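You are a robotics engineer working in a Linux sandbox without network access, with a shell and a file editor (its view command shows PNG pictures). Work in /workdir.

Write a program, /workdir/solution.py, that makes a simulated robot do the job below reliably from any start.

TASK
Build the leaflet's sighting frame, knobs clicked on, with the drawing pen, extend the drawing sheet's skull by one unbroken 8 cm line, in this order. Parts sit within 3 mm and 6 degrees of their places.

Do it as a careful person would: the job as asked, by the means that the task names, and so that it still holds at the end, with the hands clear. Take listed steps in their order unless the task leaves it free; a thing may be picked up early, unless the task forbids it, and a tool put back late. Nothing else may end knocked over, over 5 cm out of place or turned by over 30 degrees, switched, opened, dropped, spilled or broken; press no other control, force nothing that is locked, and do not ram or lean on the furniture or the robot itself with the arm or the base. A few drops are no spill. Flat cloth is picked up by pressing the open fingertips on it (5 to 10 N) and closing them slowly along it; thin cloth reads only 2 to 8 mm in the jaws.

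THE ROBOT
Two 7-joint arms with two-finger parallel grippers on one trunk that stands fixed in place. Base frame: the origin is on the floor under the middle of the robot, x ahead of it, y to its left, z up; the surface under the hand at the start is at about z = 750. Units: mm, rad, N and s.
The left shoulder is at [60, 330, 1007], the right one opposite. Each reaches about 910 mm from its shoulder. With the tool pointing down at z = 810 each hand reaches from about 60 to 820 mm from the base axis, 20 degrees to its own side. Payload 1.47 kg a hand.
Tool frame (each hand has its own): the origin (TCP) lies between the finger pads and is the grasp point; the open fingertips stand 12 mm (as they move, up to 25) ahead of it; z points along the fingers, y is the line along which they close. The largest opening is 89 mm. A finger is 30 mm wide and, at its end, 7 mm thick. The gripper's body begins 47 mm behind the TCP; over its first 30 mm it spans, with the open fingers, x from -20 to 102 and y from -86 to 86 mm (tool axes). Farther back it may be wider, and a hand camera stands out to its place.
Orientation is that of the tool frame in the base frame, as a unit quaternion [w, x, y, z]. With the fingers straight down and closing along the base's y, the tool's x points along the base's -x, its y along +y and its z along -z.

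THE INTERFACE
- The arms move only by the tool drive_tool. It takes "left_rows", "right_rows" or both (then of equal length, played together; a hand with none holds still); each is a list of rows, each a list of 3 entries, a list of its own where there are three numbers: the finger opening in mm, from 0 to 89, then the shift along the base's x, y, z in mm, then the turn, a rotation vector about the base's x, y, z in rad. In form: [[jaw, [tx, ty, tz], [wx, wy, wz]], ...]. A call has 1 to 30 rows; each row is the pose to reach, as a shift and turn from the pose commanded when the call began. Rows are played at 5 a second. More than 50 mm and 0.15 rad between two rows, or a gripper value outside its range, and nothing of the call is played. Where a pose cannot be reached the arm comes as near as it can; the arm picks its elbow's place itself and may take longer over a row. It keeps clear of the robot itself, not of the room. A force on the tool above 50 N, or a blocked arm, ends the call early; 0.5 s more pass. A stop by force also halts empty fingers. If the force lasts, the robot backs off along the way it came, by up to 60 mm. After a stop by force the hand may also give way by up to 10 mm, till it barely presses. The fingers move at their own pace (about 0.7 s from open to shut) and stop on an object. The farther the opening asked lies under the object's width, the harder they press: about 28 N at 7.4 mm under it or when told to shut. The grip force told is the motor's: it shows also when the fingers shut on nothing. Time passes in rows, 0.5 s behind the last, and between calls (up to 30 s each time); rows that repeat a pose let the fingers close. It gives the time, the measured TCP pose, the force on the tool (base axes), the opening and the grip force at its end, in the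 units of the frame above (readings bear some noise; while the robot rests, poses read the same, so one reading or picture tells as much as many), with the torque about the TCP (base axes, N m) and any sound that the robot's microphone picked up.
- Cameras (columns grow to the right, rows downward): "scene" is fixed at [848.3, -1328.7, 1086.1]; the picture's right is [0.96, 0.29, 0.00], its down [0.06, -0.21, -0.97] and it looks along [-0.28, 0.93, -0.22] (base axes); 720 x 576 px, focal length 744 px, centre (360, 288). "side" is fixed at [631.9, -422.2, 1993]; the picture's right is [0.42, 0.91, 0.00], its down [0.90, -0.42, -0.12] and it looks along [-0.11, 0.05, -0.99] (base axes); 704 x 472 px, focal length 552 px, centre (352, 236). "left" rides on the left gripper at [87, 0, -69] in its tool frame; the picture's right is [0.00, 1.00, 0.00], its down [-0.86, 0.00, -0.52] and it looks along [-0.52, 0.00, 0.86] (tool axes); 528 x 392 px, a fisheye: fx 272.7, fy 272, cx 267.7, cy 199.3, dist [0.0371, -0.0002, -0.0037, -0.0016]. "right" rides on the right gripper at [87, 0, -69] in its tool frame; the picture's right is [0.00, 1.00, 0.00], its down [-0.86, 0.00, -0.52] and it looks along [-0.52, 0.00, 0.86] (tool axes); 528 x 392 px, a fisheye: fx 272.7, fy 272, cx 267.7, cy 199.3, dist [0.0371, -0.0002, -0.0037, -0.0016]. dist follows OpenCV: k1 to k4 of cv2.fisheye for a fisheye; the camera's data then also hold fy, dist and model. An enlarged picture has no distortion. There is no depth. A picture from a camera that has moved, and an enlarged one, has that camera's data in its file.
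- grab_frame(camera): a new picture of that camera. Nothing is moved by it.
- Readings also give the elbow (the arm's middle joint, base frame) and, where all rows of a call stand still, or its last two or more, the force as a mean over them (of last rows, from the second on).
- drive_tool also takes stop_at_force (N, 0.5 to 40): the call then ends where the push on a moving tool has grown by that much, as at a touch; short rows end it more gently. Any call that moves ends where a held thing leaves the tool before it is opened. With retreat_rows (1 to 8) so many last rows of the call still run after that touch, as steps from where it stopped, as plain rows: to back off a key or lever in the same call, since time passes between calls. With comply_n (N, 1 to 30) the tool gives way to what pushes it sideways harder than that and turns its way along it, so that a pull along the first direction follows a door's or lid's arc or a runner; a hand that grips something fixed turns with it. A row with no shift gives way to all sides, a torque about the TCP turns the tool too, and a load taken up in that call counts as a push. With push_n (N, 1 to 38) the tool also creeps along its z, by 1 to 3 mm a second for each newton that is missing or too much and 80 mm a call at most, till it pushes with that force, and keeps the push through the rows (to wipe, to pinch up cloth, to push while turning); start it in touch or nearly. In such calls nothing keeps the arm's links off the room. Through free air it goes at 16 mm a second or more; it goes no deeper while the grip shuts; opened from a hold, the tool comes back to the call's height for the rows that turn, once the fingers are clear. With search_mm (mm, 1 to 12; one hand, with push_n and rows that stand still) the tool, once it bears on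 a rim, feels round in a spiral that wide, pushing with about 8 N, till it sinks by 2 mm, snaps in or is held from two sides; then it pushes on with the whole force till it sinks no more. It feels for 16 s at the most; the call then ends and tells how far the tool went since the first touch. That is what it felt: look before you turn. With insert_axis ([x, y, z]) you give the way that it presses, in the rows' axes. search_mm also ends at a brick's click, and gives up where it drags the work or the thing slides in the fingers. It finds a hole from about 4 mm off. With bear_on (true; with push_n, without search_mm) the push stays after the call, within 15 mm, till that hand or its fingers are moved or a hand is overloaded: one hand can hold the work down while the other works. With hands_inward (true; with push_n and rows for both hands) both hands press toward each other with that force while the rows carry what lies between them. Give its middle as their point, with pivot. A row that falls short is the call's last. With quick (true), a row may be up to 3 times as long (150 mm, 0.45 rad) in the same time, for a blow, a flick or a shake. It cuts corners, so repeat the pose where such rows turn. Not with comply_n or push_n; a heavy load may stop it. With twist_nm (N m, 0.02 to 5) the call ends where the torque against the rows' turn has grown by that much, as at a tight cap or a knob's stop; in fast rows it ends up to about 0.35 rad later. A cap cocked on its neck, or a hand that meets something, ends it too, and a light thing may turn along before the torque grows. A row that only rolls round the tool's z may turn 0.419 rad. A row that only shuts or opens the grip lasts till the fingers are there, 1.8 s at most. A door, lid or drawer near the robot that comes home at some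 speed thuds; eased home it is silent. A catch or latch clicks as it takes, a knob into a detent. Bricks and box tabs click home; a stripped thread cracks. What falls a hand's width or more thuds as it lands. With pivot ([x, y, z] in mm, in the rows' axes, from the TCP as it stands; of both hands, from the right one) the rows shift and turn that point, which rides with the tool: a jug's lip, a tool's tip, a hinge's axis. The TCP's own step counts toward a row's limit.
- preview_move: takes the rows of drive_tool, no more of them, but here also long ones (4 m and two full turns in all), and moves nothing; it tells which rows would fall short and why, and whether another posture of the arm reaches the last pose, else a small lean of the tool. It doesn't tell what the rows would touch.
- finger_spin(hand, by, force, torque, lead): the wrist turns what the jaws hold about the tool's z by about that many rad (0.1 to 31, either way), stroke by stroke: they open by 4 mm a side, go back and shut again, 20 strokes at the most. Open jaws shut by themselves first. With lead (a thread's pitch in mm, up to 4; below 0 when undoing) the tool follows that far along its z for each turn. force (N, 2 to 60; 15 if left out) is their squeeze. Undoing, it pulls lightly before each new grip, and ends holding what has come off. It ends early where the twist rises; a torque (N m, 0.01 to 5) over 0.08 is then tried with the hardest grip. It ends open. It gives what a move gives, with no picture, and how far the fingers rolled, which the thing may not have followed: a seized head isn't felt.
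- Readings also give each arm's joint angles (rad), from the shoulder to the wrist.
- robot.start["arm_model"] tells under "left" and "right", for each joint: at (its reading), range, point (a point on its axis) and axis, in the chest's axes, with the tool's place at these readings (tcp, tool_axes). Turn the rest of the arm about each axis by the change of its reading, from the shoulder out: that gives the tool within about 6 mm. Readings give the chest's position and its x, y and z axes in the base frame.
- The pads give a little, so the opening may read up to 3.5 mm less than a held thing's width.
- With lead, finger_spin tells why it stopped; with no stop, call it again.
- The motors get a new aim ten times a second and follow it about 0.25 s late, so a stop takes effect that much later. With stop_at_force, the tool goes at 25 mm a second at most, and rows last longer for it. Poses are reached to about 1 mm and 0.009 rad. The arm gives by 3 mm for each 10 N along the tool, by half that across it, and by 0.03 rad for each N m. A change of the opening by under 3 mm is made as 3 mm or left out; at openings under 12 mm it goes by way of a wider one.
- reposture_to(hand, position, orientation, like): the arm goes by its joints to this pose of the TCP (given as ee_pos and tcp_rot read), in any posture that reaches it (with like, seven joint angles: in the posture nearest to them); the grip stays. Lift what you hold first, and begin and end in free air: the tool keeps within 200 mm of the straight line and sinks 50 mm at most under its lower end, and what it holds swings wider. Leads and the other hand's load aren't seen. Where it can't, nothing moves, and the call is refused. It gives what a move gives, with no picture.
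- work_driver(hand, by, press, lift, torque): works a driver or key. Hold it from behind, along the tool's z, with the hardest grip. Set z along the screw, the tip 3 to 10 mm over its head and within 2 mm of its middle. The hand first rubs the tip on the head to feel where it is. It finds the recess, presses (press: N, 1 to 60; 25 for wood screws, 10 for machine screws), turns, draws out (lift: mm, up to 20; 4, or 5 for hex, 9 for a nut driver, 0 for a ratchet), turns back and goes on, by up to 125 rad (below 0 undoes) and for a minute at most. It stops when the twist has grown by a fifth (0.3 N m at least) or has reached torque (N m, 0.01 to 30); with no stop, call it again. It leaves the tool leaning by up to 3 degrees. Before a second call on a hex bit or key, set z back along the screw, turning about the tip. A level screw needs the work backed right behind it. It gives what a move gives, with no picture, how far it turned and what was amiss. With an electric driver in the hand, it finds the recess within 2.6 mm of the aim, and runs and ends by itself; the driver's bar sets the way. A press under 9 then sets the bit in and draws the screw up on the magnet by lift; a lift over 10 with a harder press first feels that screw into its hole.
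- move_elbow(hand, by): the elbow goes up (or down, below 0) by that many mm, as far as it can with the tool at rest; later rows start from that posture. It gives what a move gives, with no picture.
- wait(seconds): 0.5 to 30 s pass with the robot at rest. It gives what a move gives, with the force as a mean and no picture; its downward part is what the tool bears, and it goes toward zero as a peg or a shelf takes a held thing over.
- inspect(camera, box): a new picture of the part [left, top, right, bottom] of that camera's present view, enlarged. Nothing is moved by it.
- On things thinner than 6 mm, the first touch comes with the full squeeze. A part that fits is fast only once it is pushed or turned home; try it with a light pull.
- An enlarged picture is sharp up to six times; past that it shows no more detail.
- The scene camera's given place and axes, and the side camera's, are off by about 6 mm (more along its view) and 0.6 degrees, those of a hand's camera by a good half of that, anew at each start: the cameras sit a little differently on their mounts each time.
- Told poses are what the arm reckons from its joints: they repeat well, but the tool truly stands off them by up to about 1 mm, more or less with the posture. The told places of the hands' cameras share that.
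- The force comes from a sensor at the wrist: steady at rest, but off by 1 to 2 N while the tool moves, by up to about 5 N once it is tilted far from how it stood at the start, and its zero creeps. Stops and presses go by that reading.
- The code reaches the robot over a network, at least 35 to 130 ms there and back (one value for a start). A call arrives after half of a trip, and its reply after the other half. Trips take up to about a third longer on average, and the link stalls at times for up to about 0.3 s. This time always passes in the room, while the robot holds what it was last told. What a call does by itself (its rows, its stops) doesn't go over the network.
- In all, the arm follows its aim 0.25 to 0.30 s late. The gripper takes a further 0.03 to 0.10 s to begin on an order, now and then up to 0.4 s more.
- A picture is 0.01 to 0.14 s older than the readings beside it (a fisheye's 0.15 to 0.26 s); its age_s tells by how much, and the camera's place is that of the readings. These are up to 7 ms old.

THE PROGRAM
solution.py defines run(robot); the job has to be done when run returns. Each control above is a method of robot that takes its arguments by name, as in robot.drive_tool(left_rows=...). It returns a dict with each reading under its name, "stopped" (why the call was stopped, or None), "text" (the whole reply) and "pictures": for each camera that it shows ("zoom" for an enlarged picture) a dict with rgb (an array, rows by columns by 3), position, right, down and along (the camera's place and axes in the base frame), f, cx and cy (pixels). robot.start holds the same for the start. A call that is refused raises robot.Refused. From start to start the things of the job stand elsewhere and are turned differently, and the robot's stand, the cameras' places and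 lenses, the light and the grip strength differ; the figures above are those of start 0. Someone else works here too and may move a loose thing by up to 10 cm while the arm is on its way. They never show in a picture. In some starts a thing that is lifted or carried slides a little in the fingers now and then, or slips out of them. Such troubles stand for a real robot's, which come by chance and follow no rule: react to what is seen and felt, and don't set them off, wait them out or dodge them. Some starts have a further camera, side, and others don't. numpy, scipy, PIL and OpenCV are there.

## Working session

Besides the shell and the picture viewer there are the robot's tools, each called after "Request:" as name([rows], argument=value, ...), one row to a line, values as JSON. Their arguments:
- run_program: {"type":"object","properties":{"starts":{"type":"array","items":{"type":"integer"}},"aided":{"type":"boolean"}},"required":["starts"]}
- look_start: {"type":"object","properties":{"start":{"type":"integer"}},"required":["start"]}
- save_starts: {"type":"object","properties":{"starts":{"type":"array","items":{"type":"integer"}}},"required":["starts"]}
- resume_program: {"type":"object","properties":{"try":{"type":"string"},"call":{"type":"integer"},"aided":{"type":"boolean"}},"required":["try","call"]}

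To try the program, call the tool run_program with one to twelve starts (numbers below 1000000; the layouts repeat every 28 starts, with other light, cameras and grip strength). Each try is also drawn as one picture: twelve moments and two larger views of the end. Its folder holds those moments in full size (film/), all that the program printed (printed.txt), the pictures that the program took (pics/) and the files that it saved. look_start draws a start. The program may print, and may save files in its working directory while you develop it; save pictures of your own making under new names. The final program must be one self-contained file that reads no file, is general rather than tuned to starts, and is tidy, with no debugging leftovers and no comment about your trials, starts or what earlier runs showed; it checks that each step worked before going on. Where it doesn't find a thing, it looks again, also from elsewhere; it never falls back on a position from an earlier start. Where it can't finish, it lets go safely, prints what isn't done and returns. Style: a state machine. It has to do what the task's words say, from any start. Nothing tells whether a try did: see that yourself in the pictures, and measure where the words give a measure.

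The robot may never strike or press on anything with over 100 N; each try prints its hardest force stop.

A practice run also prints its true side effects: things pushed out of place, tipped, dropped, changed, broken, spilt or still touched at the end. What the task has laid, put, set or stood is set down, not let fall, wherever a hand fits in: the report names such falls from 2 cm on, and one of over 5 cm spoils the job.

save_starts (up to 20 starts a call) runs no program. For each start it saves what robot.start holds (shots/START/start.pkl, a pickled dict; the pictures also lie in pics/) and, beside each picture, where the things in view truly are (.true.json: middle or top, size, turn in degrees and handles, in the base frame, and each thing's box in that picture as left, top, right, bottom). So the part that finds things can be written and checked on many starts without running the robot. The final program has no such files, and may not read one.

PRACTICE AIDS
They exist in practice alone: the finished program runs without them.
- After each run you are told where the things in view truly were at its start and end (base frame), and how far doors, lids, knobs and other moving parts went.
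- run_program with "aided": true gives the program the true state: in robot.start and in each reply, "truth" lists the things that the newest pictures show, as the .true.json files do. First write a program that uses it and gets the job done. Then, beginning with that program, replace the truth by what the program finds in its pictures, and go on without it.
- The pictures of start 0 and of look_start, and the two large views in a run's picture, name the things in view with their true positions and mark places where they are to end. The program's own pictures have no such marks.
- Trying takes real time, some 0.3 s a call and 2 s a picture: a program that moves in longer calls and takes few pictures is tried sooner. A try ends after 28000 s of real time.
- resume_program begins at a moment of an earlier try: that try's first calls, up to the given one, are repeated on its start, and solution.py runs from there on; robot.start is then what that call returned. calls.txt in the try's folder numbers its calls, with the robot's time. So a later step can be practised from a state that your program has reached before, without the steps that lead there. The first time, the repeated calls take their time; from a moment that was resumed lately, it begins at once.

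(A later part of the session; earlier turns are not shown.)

```bash
cd /workdir && cat src/g_bench.py; sed -n 1,200p src/h_plan.py
```

```text
# ---------------------------------------------------------------------------- the bench

class Bench:
    """Where everything on the table is believed to be."""

    def __init__(self):
        self.table = Thing('table', None, [upright(1500, 1500, 30)], flat(0, 0, TABLE_Z - 30))
        self.shoulders = Thing('shoulders', None, [flat(60, y, 0) @ upright(70, 70, 330) for y in (-330, 330)],
                               flat(0, 0, TABLE_Z))
        self.board = Thing('board', plate_shape(180, 115, 18), board_solids())
        self.base = Thing('base', base_shape(), [upright(100, 75, 22)])
        self.leaflet = Thing('leaflet', leaflet_shape(), [
            upright(210, 97, 3), beam((0, -96, 0), (0, 40, 268), 16, 212), solid((-160, -40, 0), (160, 97, 200))])
        self.helper = Thing('helping hand', None, [])
        self.pen = drawing_pen()
        self.parts = [*kit(), self.pen]

    def things(self, *but):
        fixtures = self.table, self.shoulders, self.board, self.base, self.leaflet, self.helper
        return [thing for thing in (*fixtures, *self.parts) if thing.pose is not None and thing not in but]

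    def obstacles(self, *but):
        return np.array([thing.pose @ box for thing in self.things(*but) for box in thing.solids])

    def screens(self, *but):
        """The things that may hide something from a camera."""
        return [(thing.pose, thing.shape) for thing in self.things(*but) if thing.shape]

    def covers(self, plate, point):
        return np.all(np.abs(apply(inverse(plate.pose), point)[:2]) < np.diag(plate.solids[0])[:2])

    def level(self, point):
        """The height of the table, board or base at a point."""
        return TABLE_Z + max([0, *(2 * plate.solids[0][2, 2] for plate in (self.board, self.base)
                                   if self.covers(plate, point))])

    def riders(self, plate):
        return [part for part in self.parts
                if part.pose is not None and plate.pose is not None and self.covers(plate, part.pose[:3, 3])]

    def move(self, plate, T):
        """Note where a large thing is, together with the parts that are on it."""
        for part in self.riders(plate):
            part.pose = T @ inverse(plate.pose) @ part.pose
        plate.pose = T

    def backing(self, plate, T, shot, screens):
        """How well a picture shows a large thing in the pose T, together with the parts that are on it."""
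        group = [(T @ inverse(plate.pose) @ thing.pose, thing.shape) for thing in (plate, *self.riders(plate))]
        return np.mean([fit_shape([(shot, shape)], P, JUST_PLACED, others=screens + group[:k] + group[k + 1:]).support
                        for k, (P, shape) in enumerate(group)])

    def seat(self, part):
        return self.base.pose @ pose(part.seat)

    def lean(self, part, shot, screens=(), tilts=(0.0,)):
        """How far a picture shows the top of a seated upright off its place, trying these tilts along the frame."""
        seat, top = self.seat(part), UP * (part.height - 8)
        fits = [fit_shape([(shot, part.shape)], T, LEANING, pose(apply(T, top)), [*self.screens(part), *screens])
                for T in (seat @ pose(turn=(0, tilt * np.sign(part.seat[0]), 0)) for tilt in tilts)]
        found = max(fits, key=lambda fit: fit.support)
        return (apply(found.pose, top) - apply(seat, top)) * (1, 1, 0) * (found.support > GOOD_FIT)

    def known_places(self, part):
        """The poses that a part has in its place on the board, and on its way down to its seat."""
        heights = np.arange(0, part.entry + 10, 12)
        return [self.board.pose @ pose(part.slot), *(raised(self.seat(part), dz) for dz in heights)] if part.slot else []

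    def free_spots(self, part, near):
        """Points of the bare table, well apart and with room round them, the roomiest and nearest first."""
        others, found = self.obstacles(part, self.table), []
        spots = [np.array([x, y, TABLE_Z]) for x in TABLE_FRONT + np.arange(60, 241, 30) for y in range(-420, 621, 40)]
        rooms = [(spot, gaps(pose(spot) @ upright(part.size, part.size, 150), others).min()) for spot in spots]
        for spot, room in sorted(rooms, key=lambda pair: norm(pair[0] - near[:3, 3]) - 8 * pair[1]):
            if room > 15 and all(norm(spot - other) > 100 for other in found):
                found.append(spot)
        return found


def corners(thing, T=None):
    return apply(thing.pose if T is None else T, thing.lattice((-1, 1)))


def pivot(part, T):
    """A level frame in the middle of a part that is in the pose T."""
    return pose(apply(T, part.middle))


def both_ends(part, T):
    """A part's pose, and its pose upside down if that looks the same; a round one is spun so that y lies level."""
    poses = [T, T @ pose(2 * part.middle, (np.pi, 0, 0))][:1 + part.flips]
    return [P @ pose(turn=UP * np.arctan2(-P[2, 1], -P[2, 0]) * (part.turns == ROUND)) for P in poses]


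def is_near(part, T, distance):
    """Whether a part is in the pose T, give or take its symmetry, `distance` and 5 degrees."""
    apart = min((inverse(T) @ P for P in both_ends(part, part.pose)), key=lean_of)
    twist = 0 if part.turns == ROUND else wrap(yaw_of(apart), 2 * np.pi / part.turns)
    offset = (apply(apart, part.middle) - part.middle) * (1, 1, 0.75)
    return norm(offset) < distance and max(lean_of(apart), abs(twist)) < np.radians(5)


def swung_poses(shot, part, tool, T):
    """Poses between the pads in which a picture from the side may show a part that was held in the pose T."""
    plane = tool @ pose((0, 0, 12), (-np.pi / 2 * np.sign(apply(inverse(tool), shot.eye)[1]), 0, 0))
    back, pads = inverse(plane), plane @ solid((-14, -12, -1), (14, 14, 1))
    rest = shifted(back @ T, -apply(back @ T, part.middle) * (1, 1, 0))
    view = Shot(shot.picture, back @ shot.camera, back @ shot.tool, shot.opening)
    search = OutlineSearch(view, part, 0 * UP, part.size + 12, min(1.5, part.size / 30))
    poses = (plane @ P for _, P in search.best(rest, np.arange(0, 2 * np.pi, min(0.2, 3 / part.size)), 100))
    return [P for P in poses if gaps(P @ np.array(part.solids), pads).min() < 0][:12]


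def fit_held(side, own, part, T):
    """Fit a held part, last seen in the pose T, to a picture from the side and one from its own hand."""
    fingers, fits = [(own.tool, finger_blocks(own.opening))], []
    for guess in [*swung_poses(side, part, own.tool, T), *(raised(T, -slide) for slide in (0, 5, 10))]:
        frame = shifted(own.tool, apply(guess, part.middle) - own.tool[:3, 3])
        fit = fit_shape([(side, part.shape), (own, part.edge_on or part.shape)], guess, SWUNG, frame, fingers)
        fits.append(Fit(min(both_ends(part, fit.pose), key=lean_of), fit.support, fit.weakest, 2 * fit.in_view,
                        tone_of([side, own], part, fit.pose, fingers)))
    return max(fits, key=lambda fit: fit.evidence)


SEARCH_REACH = 150.0


def set_on(part, T, point):
    """A part, turned as in the pose T, with its middle over a point and its underside level with it."""
    return shifted(T, point - [*apply(T, part.middle)[:2], apply(T, part.shape.points)[:, 2].min()])


def outline_guesses(shot, part, spot, reach, bench):
    """Poses round a spot of the table in which a picture may show a part, the likeliest first."""
    cell = min(1.5, (reach + part.size) / 60)
    search, found = OutlineSearch(shot, part, spot + 9 * UP, reach, cell), []
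    for rest in (*part.rests, *part.leans):
        rest = set_on(part, rest, 0 * UP)
        tiles = 1 if corners(part, rest)[:, 2].max() * reach < 5000 else 3
        step = 7 if part.turns == ROUND and abs(rest[2, 2]) > 0.99 else min(0.3, 5 / part.size)
        for score, T in search.best(rest, np.arange(0, 2 * np.pi, step), 3, tiles):
            ray = apply(T, part.middle) - shot.eye
            floors = {bench.level(apply(T, part.middle)), min(map(bench.level, corners(part, T)))}
            found += [(score, shifted(T, ray / ray[2] * (floor - TABLE_Z - 9))) for floor in floors]
    return [T for _, T in sorted(found, key=lambda guess: -guess[0])]


def tone_of(shots, part, T, others):
    """How well the pictures show a part's colour where it would be in the pose T."""
    core = apply(T, part.lattice((-0.5, 0, 0.5)))
    seen = [shot.sample(shot.project(core)[None])[0][shot.sees(core, others)] for shot in shots]
    return np.mean([likeness(np.median(colours, 0), part.colour) for colours in seen if len(colours)] or [0])


def fit_loose(shots, part, T, bench):
    """Fit a part that may rest anyhow, from a guess that is least sure along the first picture's view."""
    middle = apply(T, part.middle)
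    frame = pose(middle, np.pi * unit(UP + unit(shots[0].eye - middle)))
    others = bench.screens(bench.board, bench.base)
    fit = fit_shape([(shot, part.shape) for shot in shots], T, ANYHOW, frame, others)
    fit.tone = tone_of(shots, part, fit.pose, others)
    return fit


def guess_poses(shots, part, spot, reach, bench, hints):
    """The poses, round a spot of the table or near one of the hints, in which two pictures best show a part."""
    fits = [fit_loose(order, part, T, bench) for order in (shots, shots[::-1])
            for T in outline_guesses(order[0], part, spot, reach, bench)[:20]]
    fits = [fit for fit in fits if gaps(pivot(part, fit.pose) @ upright(1, 1, 1), bench.obstacles()).min() > 0
            and gaps(fit.pose @ np.array(part.solids), bench.obstacles()).min() > -9]
    fits += [fit_loose(shots, part, T, bench) for T in hints]
    distinct = []
    for fit in sorted(fits, key=lambda fit: -fit.evidence):
        if all(norm(apply(fit.pose, part.middle) - apply(other.pose, part.middle)) > 15 for other in distinct):
            distinct.append(fit)
    return distinct


def settled(part, T, bench):
    """A fitted pose, right way up; where it is about to stand or lie on a top, made to do just that."""
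    T = min(both_ends(part, T), key=lean_of)
    middle = apply(T, part.middle)
    if lean_of(T) < max(2 / part.size, np.radians(part.rights + 1)):
        T = flat(*middle - part.middle, yaw_of(T))
    lowest = min(apply(T, part.shape.points), key=lambda point: point[2] - bench.level(point))
    gap = lowest[2] - bench.level(lowest)
    return raised(T, -gap) if abs(gap) < 2.5 else T


def square(centre, half):
    return centre + half * np.array([(1, 1, 0), (1, -1, 0), (-1, 1, 0), (-1, -1, 0)])


def best_fit(shots, shape, guesses, prior, others=()):
    fits = [fit_shape([(shot, shape) for shot in shots], T, prior, others=others) for T in guesses]
    return max(fits, key=lambda fit: fit.support)


# ---------------------------------------------------------------------------- planning

JAW_PLAY = 14.0         # how much wider than a part the jaws open to take it
TIGHT_PLAY = 8.0        # the same for a part that lies, and for letting go
WIDE_OPEN = 88.0
HOVER = 22.0            # how far over the frame a part is held while it is lined up
RISE = 70.0             # how far over a part the hand stops to look at it
STAND_OFF = 40.0        # how much of the way from there goes along the fingers
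PITCHES = (0.0, 0.15, -0.15, 0.35, -0.35, 0.6, -0.6, 0.85, -0.85, 1.1, -1.1)
MEETING_POINTS = [(400, 0, 960), (400, 130, 900), (380, -110, 990)]


def over(T):
    """Where the hand stops to look before it goes to T."""
    return raised(backed(T, STAND_OFF), RISE - STAND_OFF)


def strain(arm, T, rise, opening, obstacles):
    """How awkward it is to get between T and `rise` over it; infinite if impossible."""
    hand = T @ hand_solids(opening)
    if T[2, 2] > 0.3 or gaps(hand, obstacles).min() < 0.5:
        return np.inf
    postures = []
    for dz in (rise, 0):
        postures.append(arm.model.solve(raised(T, dz)))
        if postures[-1] is None:
            return np.inf
    path = [flat(0, 0, dz) @ hand for dz in np.arange(15, rise + 15, 15)]
    path += [P @ hand_solids(opening) for P in (backed(T, STAND_OFF), over(T)) if rise and T[2, 2] > -0.99]
    room = gaps(np.concatenate([*path, arm.model.solids(postures[-1], opening)]), obstacles)
    if room.min() < 0.5:
        return np.inf
    return (2 * np.exp(-room / 8).sum() + 3 * np.exp(-min(map(arm.model.margin, postures)) / 0.15)
            + 0.03 * norm(turn_between(arm.aim, T)))


def turned_poses(T, turns):
    return [T @ pose(turn=UP * 2 * np.pi * k / turns) for k in range(turns)]


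def easiest(arm, poses, grip, rise, opening, obstacles):
    """Of several poses of a part, the one that is easiest to come down to, with its strain."""
    strains = [(T, strain(arm, T @ grip, rise, opening, obstacles)) for T in poses]
    return min(strains, key=lambda pair: pair[1], default=(None, np.inf))


def outlook(arm, point, distance, obstacles, slant=0 * UP, bearing=(0.1, 0, 0)):
    """A tool pose from which the camera looks down at a point, or None.

    `slant` moves the camera off the vertical; `bearing` turns the point off the picture's middle.
    """
    inward = unit((arm.shoulder - point) * (1, 1, 0))
    for lean in np.arange(0, 1.3, 0.25):
        back = unit(UP + slant + lean * inward)
        camera = pose(point + distance * back, np.pi * unit(UP + back)) @ pose(turn=(np.pi, 0, 0))
        poses = [T @ inverse(pose(turn=bearing)) for T in turned_poses(camera, 8)]
        T, cost = easiest(arm, poses, inverse(arm.mount), 0, WIDE_OPEN, obstacles)
        if cost < 1.5:
            return T @ inverse(arm.mount)
    return None


def two_outlooks(arm, points, distance, bench, slant):
    """Tool poses that show points from two sides, with little in the way; none if there are no two."""
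    centre, obstacles = points.mean(0), bench.obstacles()
    goals = [outlook(arm, centre, distance, obstacles, slant + side) for side in (0 * UP, *0.5 * circle(6))]

    def back(T):
        return unit((T @ arm.mount)[:3, 3] - centre)

    def hidden(T):
        eye = centre + distance * back(T)
        shares = [shape.hides(apply(inverse(P), points), apply(inverse(P), eye)) for P, shape in bench.screens()]
        return np.any(shares, axis=0).mean() + 0.3 * norm(back(T) - unit(UP + slant))

    goals = sorted((T for T in goals if T is not None), key=hidden)
    return next(([goals[0], T] for T in goals[1:] if norm(back(T) - back(goals[0])) > 0.3), [])


def within_reach(arm, T):
    """The posture for T, drawn toward the shoulder as far as it takes to be reached."""
    inward = unit((arm.shoulder - T[:3, 3]) * (1, 1, 0))
    postures = (arm.model.solve(shifted(T, distance * inward)) for distance in range(0, 200, 20))
    return next((joints for joints in postures if joints is not None), None)


def find_route(arm, goal, obstacles):
    """Two postures: the hand goes straight to the first, by the joints to the second, then straight to the goal.

    Where it can, it leaves room for its load to slide and swing down.
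    """
    carried = np.array([*hand_solids(max(arm.opening, arm.jaw)), *arm.load()])

    def straight_is_clear(end, posture, room):
        via = arm.model.forward(posture)[0]
        steps = np.linspace(end, via, 2 + int(norm((via - end)[:3, 3]) / 15))
        needed = np.minimum(gaps(end @ carried, obstacles) - 1, room)
        return np.all(gaps([T @ carried for T in steps], obstacles) >= needed)

    def swept(posture, hang):
        T = arm.model.forward(posture)[0]
        return [*arm.model.solids(posture, 0)[-2:], *T @ carried, pose(T[:3, 3]) @ upright(10, 10, -hang)]

    heights = np.arange(min(arm.aim[2, 3], goal[2, 3]), 1250, 20)
    for room, hang, back, z in product((8, 0), (arm.hang(), 1), (0, 100), heights):
        vias = (backed(T, back) for T in (arm.aim, goal))
        first, second = (within_reach(arm, at_height(T, max(z, T[2, 3]))) for T in vias)
        first = arm.joints if first is None else first
        if (second is not None and gaps([swept(q, hang) for q in np.linspace(first, second, 40)], obstacles).min() > 20
                and straight_is_clear(arm.aim, first, room) and straight_is_clear(goal, second, room)):
            return first, second
    raise Blocked(f'there is no free way for the {arm.side} arm')


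# ---------------------------------------------------------------------------- choosing a grip

@dataclass
class Way:
    """How a part gets from where it is to where it goes next."""
    starts: list                    # its equivalent poses; once an arm is chosen, the best alone
    grip: np.ndarray                # the tool in its frame
    width: float
    play: float
    cost: float
    arm: Arm = None
    end: np.ndarray = None
    purpose: str = 'lay'            # or 'seat', 'present', 'drag', 'tip up' or 'draw'
    backstop: np.ndarray = None     # for tipping up: where the other hand stands
    path: list = ()                 # and the poses that the tool goes through


def stands(T):
    return lean_of(T) < 0.35


def standing_picks(part, T):
    return [Way(turned_poses(P, part.turns), grip, part.width, JAW_PLAY, 0.1 * rank)
            for P in both_ends(part, T) if stands(P) for rank, grip in enumerate(part.grips)]


def low_grip(point, depth, width, yaw, pitch, roll):
    """A tool pose with `point` between the pads, whose lowest corners reach `depth` under it."""
    slope = abs(np.sin(pitch))
    aside = max(0.0, 15 - depth / (2 * slope + 1e-6))
    behind = (depth - (16 - aside) * slope) / np.cos(pitch)
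    return hand_down(point, yaw, pitch, roll) @ pose((np.sign(pitch) * aside, 0, behind - fingertip(width)))


def grips_across(part, T, hold, side, pitch):
    """Picks across a part in the pose T at one of its holds, the deepest and squarest first."""
    half, axes = np.diag(part.solids[0])[:3], T[:3, :3].T
    across, upward = sorted(np.delete([0, 1, 2], np.argmax(half + UP)), key=lambda k: abs(axes[k, 2]) + half[k] // 30)
    across, rolls = (1, (0.0, 0.08, -0.08, 0.15, -0.15)) if part.turns == ROUND else (across, (0.0,))
    closing, width = side * axes[across], 2 * half[across]
    starts = turned_poses(T, part.turns) if abs(T[2, 2]) > 0.999 else [T]
    for share, roll in product((1.0, 0.75, 0.5), rolls):
        depth = share * (min(half[upward], 10) - 1.2 - abs(roll) * (width / 2 + TIGHT_PLAY / 2 + 7.5))
        tool = low_grip(apply(T, hold), depth, width, np.arctan2(-closing[0], closing[1]), pitch,
                        roll + np.arcsin(closing[2]))
        if depth > 1.4:
            yield Way(starts, inverse(T) @ tool, width, TIGHT_PLAY, 1.5 - share + 0.8 * abs(pitch) + 5 * abs(roll))


def loose_picks(part, T, obstacles):
    """For each hold and slant of the hand, the best pick that is clear of the part's own shape and of obstacles."""
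    def is_clear(way):
        hand = way.grip @ hand_solids(way.width + way.play)
        return gaps(hand, part.solids).min() > 0.5 and any(gaps(P @ hand, obstacles).min() > 0.5 for P in way.starts)

    found = []
    for P, (rank, hold), side, pitch in product(both_ends(part, T), enumerate(part.holds), (1, -1), PITCHES):
        way = next(filter(is_clear, grips_across(part, P, hold, side, pitch)), None)
        if way and (P[2, 2] > -0.5 or not part.flips):
            found.append(replace(way, cost=way.cost + 0.2 * rank))
    return found


def reachable(ways, arms, obstacles):
    """The picks that an arm can make, the easiest first.  The first arm is preferred."""
    found = []
    for (rank, arm), way in product(enumerate(arms), ways):
        start, cost = easiest(arm, way.starts, way.grip, RISE, way.width + way.play, obstacles)
        if cost < np.inf:
            found.append(replace(way, starts=[start], arm=arm, cost=way.cost + cost + 0.3 * rank))
    return sorted(found, key=lambda way: way.cost)


def best_way(ways, ends, rise, obstacles, purpose='lay'):
    """Of the reachable picks, the best that also reaches one of the poses `ends`; else None."""
    best = None
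    for way in ways:
        if best and way.cost > best.cost - 0.3:
            break
        shut = way.grip @ hand_solids(way.width)
        open_ends = [T for T in ends if gaps(T @ shut, obstacles).min() > 0]
        end, cost = easiest(way.arm, open_ends, way.grip, rise, way.width + TIGHT_PLAY, obstacles)
        if way.cost + cost < (best.cost if best else np.inf):
            best = replace(way, end=end, cost=way.cost + cost, purpose=purpose)
    return best
```

```bash
cd /workdir && sed -n 200,450p src/h_plan.py; cat dev/build.py; cat dev/m_debug.py
```

```text
def poses_on(spots, part, rests):
    """A part over each of the spots in each of the rests, turned all ways."""
    return [flat(*spot, yaw) @ set_on(part, rest, 0 * UP)
            for spot in spots for rest in rests for yaw in np.arange(8) * np.pi / 4]


def level_rests(part):
    return [T for rest in part.rests for T in turned_poses(rest, 1 if part.turns == ROUND else 2)]


class Planner:
    """Finds the next way for a part of the frame.  Its plans take reachable picks and give a way or None."""

    def __init__(self, bench, part, T, arms):
        self.bench, self.part, self.pose, self.both = bench, part, T, arms
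        self.arms = [arm for arm in arms if not arm.part]
        self.around = bench.obstacles(part)                     # in the way of taking it
        self.obstacles = bench.obstacles(part, bench.helper)    # and of putting it down

    def seats_from(self, T):
        return self.to_seat(reachable(standing_picks(self.part, T), self.both, self.obstacles))

    @cached_property
    def spots(self):
        """Free spots of the table from which the part, once it stands there, can be seated."""
        return [spot for spot in self.bench.free_spots(self.part, self.pose)[:7] if self.seats_from(pose(spot))][:4]

    @cached_property
    def on_base(self):
        """The poses in which it can stand on the base, before the frame, and be seated from there."""
        bench, part = self.bench, self.part
        T = bench.base.pose @ pose((0, -30, 22))
        is_free = gaps(T @ np.array(part.solids), bench.obstacles(part, bench.base)).min() > 15
        return turned_poses(T, part.turns) if is_free and self.seats_from(T) else []

    def way(self):
        """A way to the part's seat; else one that stands it up; else one to where that can be done."""
        part, T = self.part, self.pose
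        return (self.to_seat(reachable(standing_picks(part, T), self.arms, self.around)) or self.onward(T)
                or self.to_lie(self.picks(T)))

    def way_from(self, hold, keep):
        """A way on for a held part: to its seat if the hold is one to `keep`, else to where it is taken anew."""
        plans = [self.to_seat, self.to_stand, self.to_other_hand, self.to_lie][0 if keep else 1:]
        return next(filter(None, (plan([hold]) for plan in plans)), None)

    def picks(self, T):
        ways = standing_picks(self.part, T) + loose_picks(self.part, T, self.around)
        return reachable(ways, self.arms, self.around)

    def onward(self, T):
        ways = self.picks(T)
        if stands(T):
            return self.to_seat(ways) or self.to_stand(ways) or self.to_other_hand(ways)
        if self.part.rights:
            return self.to_stand(ways) or self.to_seat(ways)
        return self.to_seat(ways) or self.to_other_hand(ways) or self.to_stand(ways)

    def to_seat(self, ways):
        seats = turned_poses(raised(self.bench.seat(self.part), self.part.fall), self.part.turns)
        return best_way(ways, seats, lift_off(self.part), self.obstacles, 'seat')

    def to_stand(self, ways):
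        """Stand the part on the bare table, or else on the base, unless it is too thin for that."""
        if not self.part.rests:
            return None
        on_table = poses_on(self.spots, self.part, tipped({0, self.part.rights}))
        return best_way(ways, on_table, RISE, self.obstacles) or best_way(ways, self.on_base, RISE, self.obstacles)

    def to_other_hand(self, ways):
        """Hold the part up, upright, for the other hand to take it on from there."""
        part, ends = self.part, poses_on(MEETING_POINTS, self.part, [STANDING])
        takes = [T @ grip @ hand_solids(part.width + JAW_PLAY)
                 for T in turned_poses(STANDING, part.turns) for grip in part.grips]
        ways = [way for way in ways if self.bench.helper.pose is None and any(
            gaps(way.grip @ hand_solids(way.width + way.play), take).min() > 2 for take in takes)]
        for plan, way in product((self.to_seat, self.to_stand), ways[:12]):
            giver, taker, opening = way.arm, self.both[way.arm is self.both[0]], way.width + TIGHT_PLAY
            costs = [sum(strain(giver, backed(T @ way.grip, back), 0, opening, self.obstacles) for back in (0, 90))
                     for T in ends]
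            for T in [ends[k] for k in np.argsort(costs)[:6] if costs[k] < 3]:
                around = np.array([*self.obstacles, *giver.model.solids(giver.model.solve(T @ way.grip), opening + 4)])
                if plan(reachable(standing_picks(part, T), [taker], around)):
                    return replace(way, end=T, purpose='present')
        return None

    def to_lie(self, ways):
        """Lay the part on the bare table where it can be taken onward."""
        ends = poses_on(self.spots, self.part, level_rests(self.part))
        moves = (best_way(ways, [T], RISE, self.obstacles) for T in ends)
        return next((way for way in moves if way and self.onward(way.end)), None)


def over_bare_table(arm, bench):
    """A pose from which the hand can lower its load, however that hangs, onto the bare table; or None."""
    poses = [hand_down(spot + 50 * UP, yaw, pitch) for spot in bench.free_spots(arm.part, arm.tool)
             for yaw in np.arange(8) * np.pi / 4 for pitch in (0.0, 0.3, 0.6, 0.9)]
    costs = [strain(arm, T, arm.hang(), arm.opening + TIGHT_PLAY, bench.obstacles()) + 3 * T[2, 2] for T in poses]
    return raised(poses[np.argmin(costs)], arm.hang() - 30) if min(costs, default=np.inf) < np.inf else None


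def fingertips_on(point, heading):
    """Poses of the closed hand that touch a point with the fingertips' front edge, and how far they reach back."""
    yaw, tip = np.arctan2(heading[1], heading[0]), fingertip(0)
    level = [(hand_down(point - lead * heading + tip * UP, yaw + turn), 2 * lead)
             for turn, lead in ((0, 12), (np.pi, 12), (np.pi / 2, 5), (-np.pi / 2, 5))]
    leaning = [(hand_down(point, yaw + turn, pitch) @ pose((np.sign(pitch) * 15, 0, -tip)), 5)
               for turn in np.arange(8) * np.pi / 4 for pitch in (0.4, -0.4, 0.75)]
    return level + leaning


def plan_drag(bench, part, arms):
    """A stroke of the closed fingertips on top of a part that draws it into the open; None if there is none.

    A part that rolls falls behind the fingertips, which limits the stroke.
    """
    T, obstacles, ways = part.pose, bench.obstacles(part), []
    points = apply(T, part.lattice(np.linspace(-1, 1, 9)))
    foot = points[points[:, 2].argmin()]
    for heading, far in product(circle(16), (20, 42)):
        rooms = np.array([gaps(shifted(T, step * heading) @ np.array(part.solids), obstacles)
                          for step in np.linspace(0, far, 4)])
        ahead = foot + (far + 10) * heading
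        if np.any(rooms < np.minimum(rooms[0], 2) - 1) or bench.level(ahead) < bench.level(foot):
            continue
        crowding = 10 * np.exp(-rooms[-1] / 20).sum() + 40 * np.exp((TABLE_FRONT - ahead[0]) / 50) - far / 40
        rolls = (part.turns == ROUND) * norm(np.cross(T[:3, 2], heading))
        for hold in apply(T, part.holds[:3]):
            top = np.r_[hold[:2], points[norm(points[:, :2] - hold[:2]) < 18, 2].max() + 1]
            for tool, span in fingertips_on(top, heading):
                cost = crowding + max(0, rolls * far / 2 - span) / 4 + tool[2, 2]
                ways.append(Way([T], inverse(T) @ tool, 0, 0, cost, end=shifted(T, far * heading)))
    strokes = (best_way(reachable([way], arms, obstacles), [way.end], RISE, obstacles, 'drag')
               for way in sorted(ways, key=lambda way: way.cost))
    return next(filter(None, strokes), None)


def lift_off(part):
    """How far the hand rises from a part's seat to be clear of the frame."""
    return max(60, part.entry + HOVER - part.fall)


# ---------------------------------------------------------------------------- tipping up the pane
# A lying pane is wider than the jaws.  One sprung fingertip pushes it against the other hand and swings its edge up.
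# Let go from there, it sinks onto the second finger, which by then reaches under it.

TIPPING_JAW = 58.0
SLACK = 4.0             # between the pane and the hand behind it


def hinges(part, T):
    """For each edge of a lying plate, a frame just outside its middle, with x across the plate, and the span."""
    half, normal = np.diag(part.solids[0]), T[:3, 1] * np.sign(T[2, 1])
    for axis, side in product((2, 0), (1, -1)):
        across = side * T[:3, axis]
        hinge = pose(apply(T, part.middle) - (half[axis] + SLACK) * across)
        hinge[:3, :3] = np.column_stack([across, np.cross(normal, across), normal])
        yield hinge, 2 * half[axis]


def tipping_path(hinge, span, side):
    """The tool's poses from before the free edge to the grip on it, and how they move the plate."""
    hand, slope = hand_down(0 * UP, side * np.pi / 2), np.arcsin(hinge[2, 0])
    finger = hand @ pose((0, -side * (TIPPING_JAW / 2 + 7), -fingertip(TIPPING_JAW)))

    def tilted(tilt):
        return hinge @ pose(turn=(0, slope - tilt, 0))

    def at_edge(tilt, lean, gap):
        return tilted(tilt) @ pose((span + gap, 0, -1), (0, tilt + lean, 0)) @ finger

    stages = [*np.linspace((slope, -0.02, SLACK + 7), (slope, -0.02, -4), 5),
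              *np.linspace((slope, -0.02, -8), (1.15, 1.0, -6), 17), *np.linspace((1.15, 1.0, -2), (1.15, 1.0, 11), 4)]
    grip = tilted(0.8) @ pose((span - 2, 0, 0), (0, np.pi / 2, 0)) @ hand
    return [*(at_edge(*stage) for stage in stages), grip], tilted(0.8) @ pose((-SLACK, 0, 0)) @ inverse(hinge)


def backstops(hinge, bench):
    """Poses of the closed hand with the side of its fingertips at a hinge."""
    yaw = yaw_of(hinge)
    foot = apply(flat(*hinge[:3, 3], yaw), (-15, 0, -8))
    foot[2] = max(foot[2], bench.level(foot) + 1)
    return [hand_down(foot, yaw, 0.0, roll) @ pose((0, 7.5 * np.sign(roll), -fingertip(0)))
            for roll in (0.0, 0.3, -0.3, 0.55, -0.55)]


def plan_tipping(bench, part, T, arms):
    """The easiest way for both hands to tip up a plate that lies in the pose T; None if there is none."""
    obstacles, ways = bench.obstacles(part), []
    for (hinge, span), (arm, other), side in product(hinges(part, T), (arms, arms[::-1]), (1, -1)):
        path, swing = tipping_path(hinge, span, side)
        cost = span / 30 - 5 * hinge[2, 0] + 10 * abs(hinge[2, 1]) + strain(arm, path[0], RISE, TIPPING_JAW, obstacles)
        for P in path[5::5]:
            cost += cost < np.inf and strain(arm, P, 0, TIPPING_JAW, obstacles) / 3
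        postures = [arm.model.solve(P) for P in path[::5]] if cost < np.inf else []
        if postures and np.abs(np.diff(postures, axis=0)).max() < 1:
            around = np.vstack([obstacles, *(arm.model.solids(joints, TIPPING_JAW) for joints in postures[:3])])
            backstop, extra = easiest(other, backstops(hinge, bench), np.eye(4), RISE, 0, around)
            ways.append(Way([T], inverse(swing @ T) @ path[-1], part.width, JAW_PLAY, cost + extra / 3, arm, swing @ T,
                            'tip up', backstop, path))
    return min((way for way in ways if way.cost < np.inf), key=lambda way: way.cost, default=None)


# ---------------------------------------------------------------------------- the line

LINE_LENGTH = 85.0      # the first few mm of it lie on the sketch


def plan_pen_way(bench, ways, home, write):
    """Of the ways to hold the pen, one that can write with it, or else put it back at `home`."""
    obstacles = bench.obstacles(bench.pen)
    return (best_way(ways, turned_poses(flat(*home[:2, 3], SHEET_Z), 24 if write else 0), 30, obstacles, 'draw')
            or best_way(ways, turned_poses(raised(home, 2.4), 36), RISE, obstacles))


def plan_lines(sketch, view):
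    """Lines that carry on from just inside a sketch's loose end over blank paper, the least bent first."""
    end, heading = loose_end(sketch)
    joint, lines = sketch[norm(sketch - end) < 5].mean(0), []
    for bend in sorted(np.arange(-1.2, 1.21, 0.2), key=abs):
        start, finish = joint + np.outer((-3, LINE_LENGTH - 3), apply(pose(turn=UP * bend), heading))
        crosses = norm(strip(start, finish, 10, 0.2)[::5, :1] - sketch[::4]).min() < 3
        if not crosses and not view.at(view.no_paper, strip(start, finish, -8, 8)).any():
            lines.append((start, finish))
    return lines


def plan_stroke(arm, lines, obstacles):
    """The best of the lines and the tool's pose at its start; None if none can be drawn.

    The pen is drawn nearly along the jaws' closing line: across it, it would swivel in the pads.
    """
    grip, best, least = inverse(arm.held), None, np.inf
    for rank, (start, end) in enumerate(lines):
        for T in turned_poses(pose(start), 48):
            askew = norm(np.cross((T @ grip)[:3, 1], unit(end - start)))
            cost = 0.1 * rank + 4 * askew
            if askew < 0.4 and cost < least:
                cost += sum(strain(arm, shifted(T, way) @ grip, 30, arm.opening, obstacles) for way in (0, end - start))
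                if cost < least:
                    best, least = ((start, end), T @ grip), cost
    return best


import glob,sys,re
src=''.join(open(f).read() for f in sorted(glob.glob('/workdir/src/*.py')))
if sys.argv[1:]:
    job=src[src.index("class Job"):]; states=sorted(set(re.findall(r"self\.(\w+)(?=[\s,)\]}]|$)",job,re.M))&set(re.findall(r"\n    def (\w+)\(self\):",job))-{"arm","way","seat","goal","plan","report","pen_down"})
    src+='\n_STATES=%r\n'%' '.join(states)
for f in sys.argv[1:]:
    if f[0]=='@':
        import pickle,base64,os
        run,call,*goto=f[1:].split(':'); dd=f'/workdir/runs/{run}'; dd=dd if os.path.isdir(dd) else sorted(glob.glob(dd+'*'))[0]
        d=pickle.load(open(dd+'/log.pkl','rb')); snap=d['snaps'][int(call)][0]
        src+='\n_RESUMES=globals().get("_RESUMES",[])+[(%r,%r)]\n'%(base64.b64encode(pickle.dumps((d['start'],snap,int(call)))),goto and goto[0]); print('resume',os.path.basename(dd),call,pickle.loads(snap)['state'])
    elif '=' in f: src+='\n'+f+'\n'
    else: src+='\n'+open(f).read()
open('/workdir/solution.py','w').write(src.rstrip()+'\n')
compile(src,'solution.py','exec')


# ======== dev only: tracing
import pickle as _pk, traceback as _tb
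import builtins as _b
_print=_b.print; _TR=open('trace.txt','w') if __name__!='solution' else None
def print(*a,**k): _print(*a,**k,file=_TR,flush=True)
_FITS=[]; _N=[0]; _JOB=[None]; _TRUTH={}
_fit0=fit_shape
def _r(v,n=1): return '['+' '.join(f'{x:.{n}f}' for x in np.ravel(v))+']'
def _name(shape):
    j=_JOB[0]
    for t in (j.bench.board,j.bench.base,j.bench.leaflet,*j.bench.parts,*[v for v in vars(j.bench).values() if isinstance(v,Thing)]):
        if t.shape is shape: return t.name
    return 'hand' if shape.on_hand else '?'
def fit_shape(views,guess,prior,frame=None,others=()):
    f=_fit0(views,guess,prior,frame,others)
    F=guess if frame is None else frame
    d=inverse(F)@f.pose@inverse(guess)@F
    nm=_name(views[0][1])
    callers=[__import__('sys')._getframe(k).f_code.co_name for k in (1,2)]
    if 'fit_loose' in callers or 'fit_held' in callers: return f
    quiet='best_fit' in callers
    if not quiet: print(f'      fit#{len(_FITS)} {nm} s={f.support:.2f}/{f.in_view:.1f} d={_r(d[:3,3])} r={_r(1000*turn_between(np.eye(4),d),0)} at={_r(f.pose[:3,3])}')
    _FITS.append(dict(name=nm,state=getattr(_JOB[0],'_st',''),guess=guess,prior=prior,frame=frame,pose=f.pose,support=f.support,
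        others=[(T,_name(s)) for T,s in others],shots=[getattr(s,'_id',None) for s,_ in views]))
    return f
_SHOTS=[]; _Q=[{}]
_shot0=Arm._shot
def _shot(self,picture):
    s=_shot0(self,picture); s._id=len(_SHOTS)
    _SHOTS.append(({**picture,'rgb':cv2.imencode('.png',np.asarray(picture['rgb'],np.uint8))[1]},s.camera,s.tool,s.opening,_N[0],getattr(_JOB[0],'_st','')))
    return s
Arm._shot=_shot
class _Spy:
    def __init__(s,r): s._r=r; s.start=r.start; s.Refused=r.Refused
    def __getattr__(s,name):
        fn=getattr(s._r,name)
        def call(**k):
            try: out=fn(**k)
            except Exception as e:
                print('    REFUSED',name,str(e)[:300]); raise
            _N[0]+=1
            for t in out.get('truth',[]) or []: _TRUTH[(t['name'],tuple(t['centre']))]=(_N[0],t)
            if name not in('inspect','grab_frame'):
                sw=__import__('sys')._getframe(3).f_code.co_name in('swing','go','set_jaw') or __import__('sys')._getframe(4).f_code.co_name=='go'; sw=sw and not out['stopped'] and not out.get('heard')
                side=k.get('hand') or ('left' if 'left_rows' in k else 'right' if 'right_rows' in k else _JOB[0].arm.side)
                opt={a:b for a,b in k.items() if a not in('left_rows','right_rows','hand','position','orientation','like')}
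                extra={a:b for a,b in out.items() if not a.startswith(('left','right','chest','stopped')) and a not in('text','pictures','stopped','time_s','truth')}
                rows=k.get(side+'_rows')
                what=f'{name[:5]} {side[0]}'+(f' n{len(rows)} j{rows[-1][0]:.0f} {_r(rows[-1][1])}' if rows else '')
                if not sw: print(f'    {_N[0]} t{out["time_s"]:.0f} {what} {opt or ""} -> {_r(out[side+"_ee_pos"])} F{_r(out[side+"_contact_force"])} w{out[side+"_gripper_width"]} g{out[side+"_gripper_force"]:.0f} {(out["stopped"] or "")[:110].replace('the force on the tool changed by as much as was asked','FORCE').split('; the comm')[0]} {extra or ""}')
                if name=='reposture_to' and np.abs(_Q[0].get(side,0)-np.array(k['like'])).max()>0.7: print('      drift was',_r(_Q[0].get(side,0)-np.array(k['like']),2))
                _Q[0][side]=np.array(out[side+'_joint angles'])
                if name=='reposture_to' and np.abs(np.array(out[side+'_joint angles'])-k['like']).max()>0.25: print('      posture differs',_r(out[side+'_joint angles'],2),_r(k['like'],2))
            return out
        return call
def _true(name,c):
    nm={'post':'grooved post','knob':'post knob'}.get(name,name)
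    ts=[t for n,t in _TRUTH.values() if t['name']==nm and n>_N[0]-8]
    t=min(ts,key=lambda t:norm(t['centre']-c),default=None)
    return f"true {t['centre']} tilt {t.get('tilt')}" if t else ''
_gp0=guess_poses
def guess_poses(shots,part,spot,reach,bench,hints):
    fits=_gp0(shots,part,spot,reach,bench,hints)
    for f in [f for k,f in enumerate(fits[:1 if reach<50 else 3]) if f.evidence>0.33 or reach<50]:
        c=apply(f.pose,part.middle)
        _FITS.append(dict(name=part.name,state='search',guess=f.pose,prior=ANYHOW,frame=None,pose=f.pose,support=f.support,others=[],shots=[s._id for s in shots]))
        print(f'      guess#{len(_FITS)-1} r{reach:.0f} ev={f.evidence:.2f} s={f.support:.2f} v={f.in_view:.1f} tone={f.tone:.2f} at={_r(c)} tilt={np.degrees(lean_of(f.pose)):.0f}',_true(part.name,c))
    return fits
_fh0=fit_held
def fit_held(side,own,part,T):
    t0=time.process_time(); f=_fh0(side,own,part,T); c=apply(f.pose,part.middle)
    _FITS.append(dict(name=part.name,state='examine',guess=T,prior=SWUNG,frame=own.tool,pose=f.pose,support=f.support,others=[],shots=[side._id,own._id]))
    print(f'      examined#{len(_FITS)-1} s={f.support:.2f} v={f.in_view:.1f} tone={f.tone:.2f} moved={_r(c-apply(T,part.middle))} swing={np.degrees(turn_between(T,f.pose)@own.tool[:3,1]):.1f} at={_r(c)} tilt={np.degrees(lean_of(f.pose)):.1f} {time.process_time()-t0:.0f}s',_true(part.name,c))
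    return f
_go0=Job.go_on
def _go(self):
    t0=time.process_time(); out=_go0(self); w=self.way
    print(f'      way on {out.__name__} {w.purpose} {w.arm.side} cost {w.cost:.1f} lean {lean_of(w.end@w.grip@pose(turn=(np.pi,0,0))):.2f} to {_r(w.end[:3,3],0)} {time.process_time()-t0:.0f}s'); return out
Job.go_on=_go
_plan0=Job.plan
def _plan(self):
    t0=time.process_time(); w=_plan0(self)
    if w: print(f'      way {w.purpose} {w.arm.side} cost {w.cost:.1f} lean {lean_of(w.starts[0]@w.grip@pose(turn=(np.pi,0,0))):.2f} from {_r(w.starts[0][:3,3],0)} tilt {np.degrees(lean_of(w.starts[0])):.0f} to {_r(w.end[:3,3],0)} {time.process_time()-t0:.0f}s')
    return w
Job.plan=_plan
def _wrap(name):
    fn=getattr(Job,name)
    def w(self,*a,**k):
        self._st=name+' '+(self.part.name if self.part else '')
        print('  ==',self._st,'@%d'%_N[0]); open('mem.txt','a').write(f"{_N[0]} {name} {__import__('resource').getrusage(0).ru_maxrss//1024} {time.process_time():.0f}\n"); _SNAPS.setdefault(_N[0],[]).append(_snap(self,name))
        try: return fn(self,*a,**k)
        except Trouble as e:
            print('  !! TROUBLE',e); _EV.append(f'{_N[0]}:{e}'); raise
    w.__name__=name
    setattr(Job,name,w)
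_EV=[]; _SNAPS={}; _START=[None]
def _things(job): b=job.bench; return [b.board,b.base,b.leaflet,*b.parts,b.helper]
def _strip(r): return {k:({c:{a:b for a,b in p.items() if a!='rgb'} for c,p in v.items()} if k=='pictures' else v) for k,v in r.items() if k not in('text','truth')}
def _blank(start):
    for c in('left','right'): start['pictures'][c]['rgb']=np.zeros((392,528,3),np.uint8)
    return start
def _plain(job,v):
    if isinstance(v,Thing): return ('@thing',_things(job).index(v))
    if isinstance(v,Arm): return ('@arm',v.side)
    if isinstance(v,Way): return ('@way',{k:_plain(job,x) for k,x in vars(v).items()})
    if isinstance(v,list): return [_plain(job,x) for x in v]
    return v
def _rich(job,v):
    if isinstance(v,tuple) and v and isinstance(v[0],str) and v[0].startswith('@'):
        if v[0]=='@thing': return _things(job)[v[1]]
        if v[0]=='@arm': return job._arms[v[1]]
        return Way(**{k:_rich(job,x) for k,x in v[1].items()})
    if isinstance(v,list): return [_rich(job,x) for x in v]
    return v
def _snap(job,state):
    return _pk.dumps(dict(state=state,job={k:_plain(job,v) for k,v in vars(job).items() if k not in('robot','bench','_arms') and not isinstance(v,TopView)},
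        things=[{k:v for k,v in vars(t).items() if k in('pose','done','last_seen') or k=='solids' and t is job.bench.helper} for t in _things(job)],
        arms={a.side:{k:(_strip(v) if k=='reply' else _plain(job,v)) for k,v in vars(a).items() if k not in('robot','model','lens')} for a in job.arms}))
def _restore(job,d):
    job._arms={a.side:a for a in job.arms}
    for t,v in zip(_things(job),d['things']): vars(t).update(v)
    for side,v in d['arms'].items(): vars(job._arms[side]).update({k:_rich(job,x) for k,x in v.items()})
    vars(job).update({k:_rich(job,v) for k,v in d['job'].items()})
    first=Job.calibrate
    def once(self):
        Job.calibrate=first; return getattr(self,globals().get('_GOTO') or d['state'])
    Job.calibrate=once
import re as _re, inspect as _in
for _n,_f in list(vars(Job).items()):
    if callable(_f) and _n in _STATES.split(): _wrap(_n)
def run(robot):
    spy=_Spy(robot)
    if '_RESUMES' in globals():
        import base64
        def off(r):
            arms=_pk.loads(_pk.loads(base64.b64decode(r[0]))[1])['arms']
            return sum(norm(np.subtract(a['reply'][s+'_ee_pos'],robot.start[s+'_ee_pos'])) for s,a in arms.items())
        r=min(_RESUMES,key=off)
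        if off(r)<3 and robot.start['time_s']>0:
            globals().update(_RESUME=r[0],_GOTO=r[1]); spy.start,d,_N[0]=_pk.loads(base64.b64decode(_RESUME)); _blank(spy.start)
    _START[0]=_strip(spy.start); job=Job(spy); _JOB[0]=job
    if '_RESUME' in globals(): _restore(job,_pk.loads(d))
    if '_hook' in globals(): _hook(job)
    if '_UPTO' in globals():
        choose0=Job.choose; n0=sum(p.done for p in job.bench.parts)
        Job.choose=lambda self: None if sum(p.done for p in self.bench.parts)>=n0+_UPTO else choose0(self)
    try: job.run()
    except Trouble: pass
    except Exception: print(_tb.format_exc()[-900:]); _EV.append('CRASH '+_tb.format_exc()[-300:])
    finally:
        _pk.dump(dict(fits=_FITS,shots=_SHOTS,truth=_TRUTH,snaps=_SNAPS,start=_START[0]),open('log.pkl','wb'))
        _TR.close(); _print('SUMMARY seated',sum(p.done for p in job.bench.parts),'calls',_N[0],'MB',__import__('resource').getrusage(0).ru_maxrss//1024,'events',_EV)
```

```bash
cd /workdir && ls runs | tail -20; cat dev/pb; grep -h "fit#.* base " runs/044_*/trace.txt runs/042_*/trace.txt runs/036_*/trace.txt | awk '{print $3}' | sed 's/s=//' | sort -n | head -40 | tr '\n' ' '; echo; grep -n -B8 "base is not where" runs/044_start59/trace.txt | cut -c1-170 | head -50
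```

```text
039_start51
040_start51
041_start51
042_start60
042_start61
042_start62
042_start63
042_start64
042_start65
042_start66
042_start67
042_start68
042_start69
043_start69
044_start47
044_start55
044_start59
044_start68
044_start70
044_start71
#!/bin/bash
# pb run from to : brief log between two call numbers (states, guesses, ways, troubles, stops)
/workdir/dev/pl $1 | awk -v a=$2 -v b=$3 '{ if (match($0,/@[0-9]+$/)) n=substr($0,RSTART+1)+0; if (n>=a && n<=b) print }' | grep -E "${4:-guess#|way |!!|\*\*|held moved|Setback|cannot|== (search|drag|present|take_over|lay|press|give_up)}" | grep -v Setback | cut -c1-${5:-150}
0.00/0.0 0.29/0.5 0.29/0.5 0.29/0.5 0.30/0.5 0.32/0.5 0.35/0.5 0.35/0.6 0.37/0.3 0.38/0.3 0.38/0.3 0.39/0.3 0.39/0.5 0.40/0.3 0.40/0.3 0.40/0.5 0.40/0.5 0.41/0.3 0.41/0.3 0.41/0.5 0.41/0.5 0.41/0.6 0.41/0.7 0.41/0.8 0.41/0.8 0.43/0.3 0.43/0.5 0.43/0.6 0.43/0.6 0.43/0.6 0.43/0.7 0.44/0.3 0.44/0.3 0.44/0.4 0.44/0.7 0.45/0.2 0.45/0.3 0.45/0.4 0.45/0.5 0.45/0.6 
233-    309 t482 drive r n4 j18 [0.0 -0.0 -40.0] {'stop_at_force': 4} -> [323.2 63.5 817.8] F[-0.1 -0.4 0.0] w17.6 g0  
234-  == lift peep sight @310
235-    311 t485 drive r n3 j0 [0.0 0.0 30.0]  -> [323.1 63.3 848.3] F[0.1 -0.1 -0.3] w4.0 g26  
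236-  == use peep sight @311
237-  == carry peep sight @311
238-  == align peep sight @317
239-      fit#72 peep sight s=0.71/0.2 d=[0.1 -0.0 -0.3] r=[0 2 -0] at=[404.3 -372.0 848.5]
240-      fit#73 base s=0.37/0.3 d=[-0.4 -0.2 -0.2] r=[-0 -0 1] at=[402.6 -320.6 749.8]
241:  !! TROUBLE the base is not where it was
242:Setback: the base is not where it was
--
273-  == resume peep sight @340
274-  == go_on peep sight @340
275-      way on use seat right cost 1.6 lean 0.00 to [404 -372 812] 2s
276-  == use peep sight @340
277-  == carry peep sight @349
278-  == align peep sight @354
279-      fit#112 peep sight s=0.67/0.2 d=[0.9 0.0 -1.0] r=[-0 4 0] at=[404.5 -372.7 849.9]
280-      fit#113 base s=0.38/0.3 d=[-0.3 -0.1 -0.2] r=[-0 -0 1] at=[402.7 -320.5 749.8]
281:  !! TROUBLE the base is not where it was
282:Setback: the base is not where it was
--
313-  == resume peep sight @377
314-  == go_on peep sight @377
315-      way on use seat right cost 1.7 lean 0.00 to [404 -372 812] 2s
316-  == use peep sight @377
317-  == carry peep sight @386
318-  == align peep sight @391
319-      fit#152 peep sight s=0.65/0.2 d=[0.6 0.3 -1.2] r=[-1 9 0] at=[404.3 -373.1 850.1]
320-      fit#153 base s=0.38/0.3 d=[-0.5 -0.1 -0.1] r=[-0 -0 1] at=[402.6 -320.4 749.9]
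321:  !! TROUBLE the base is not where it was
322:Setback: the base is not where it was
```

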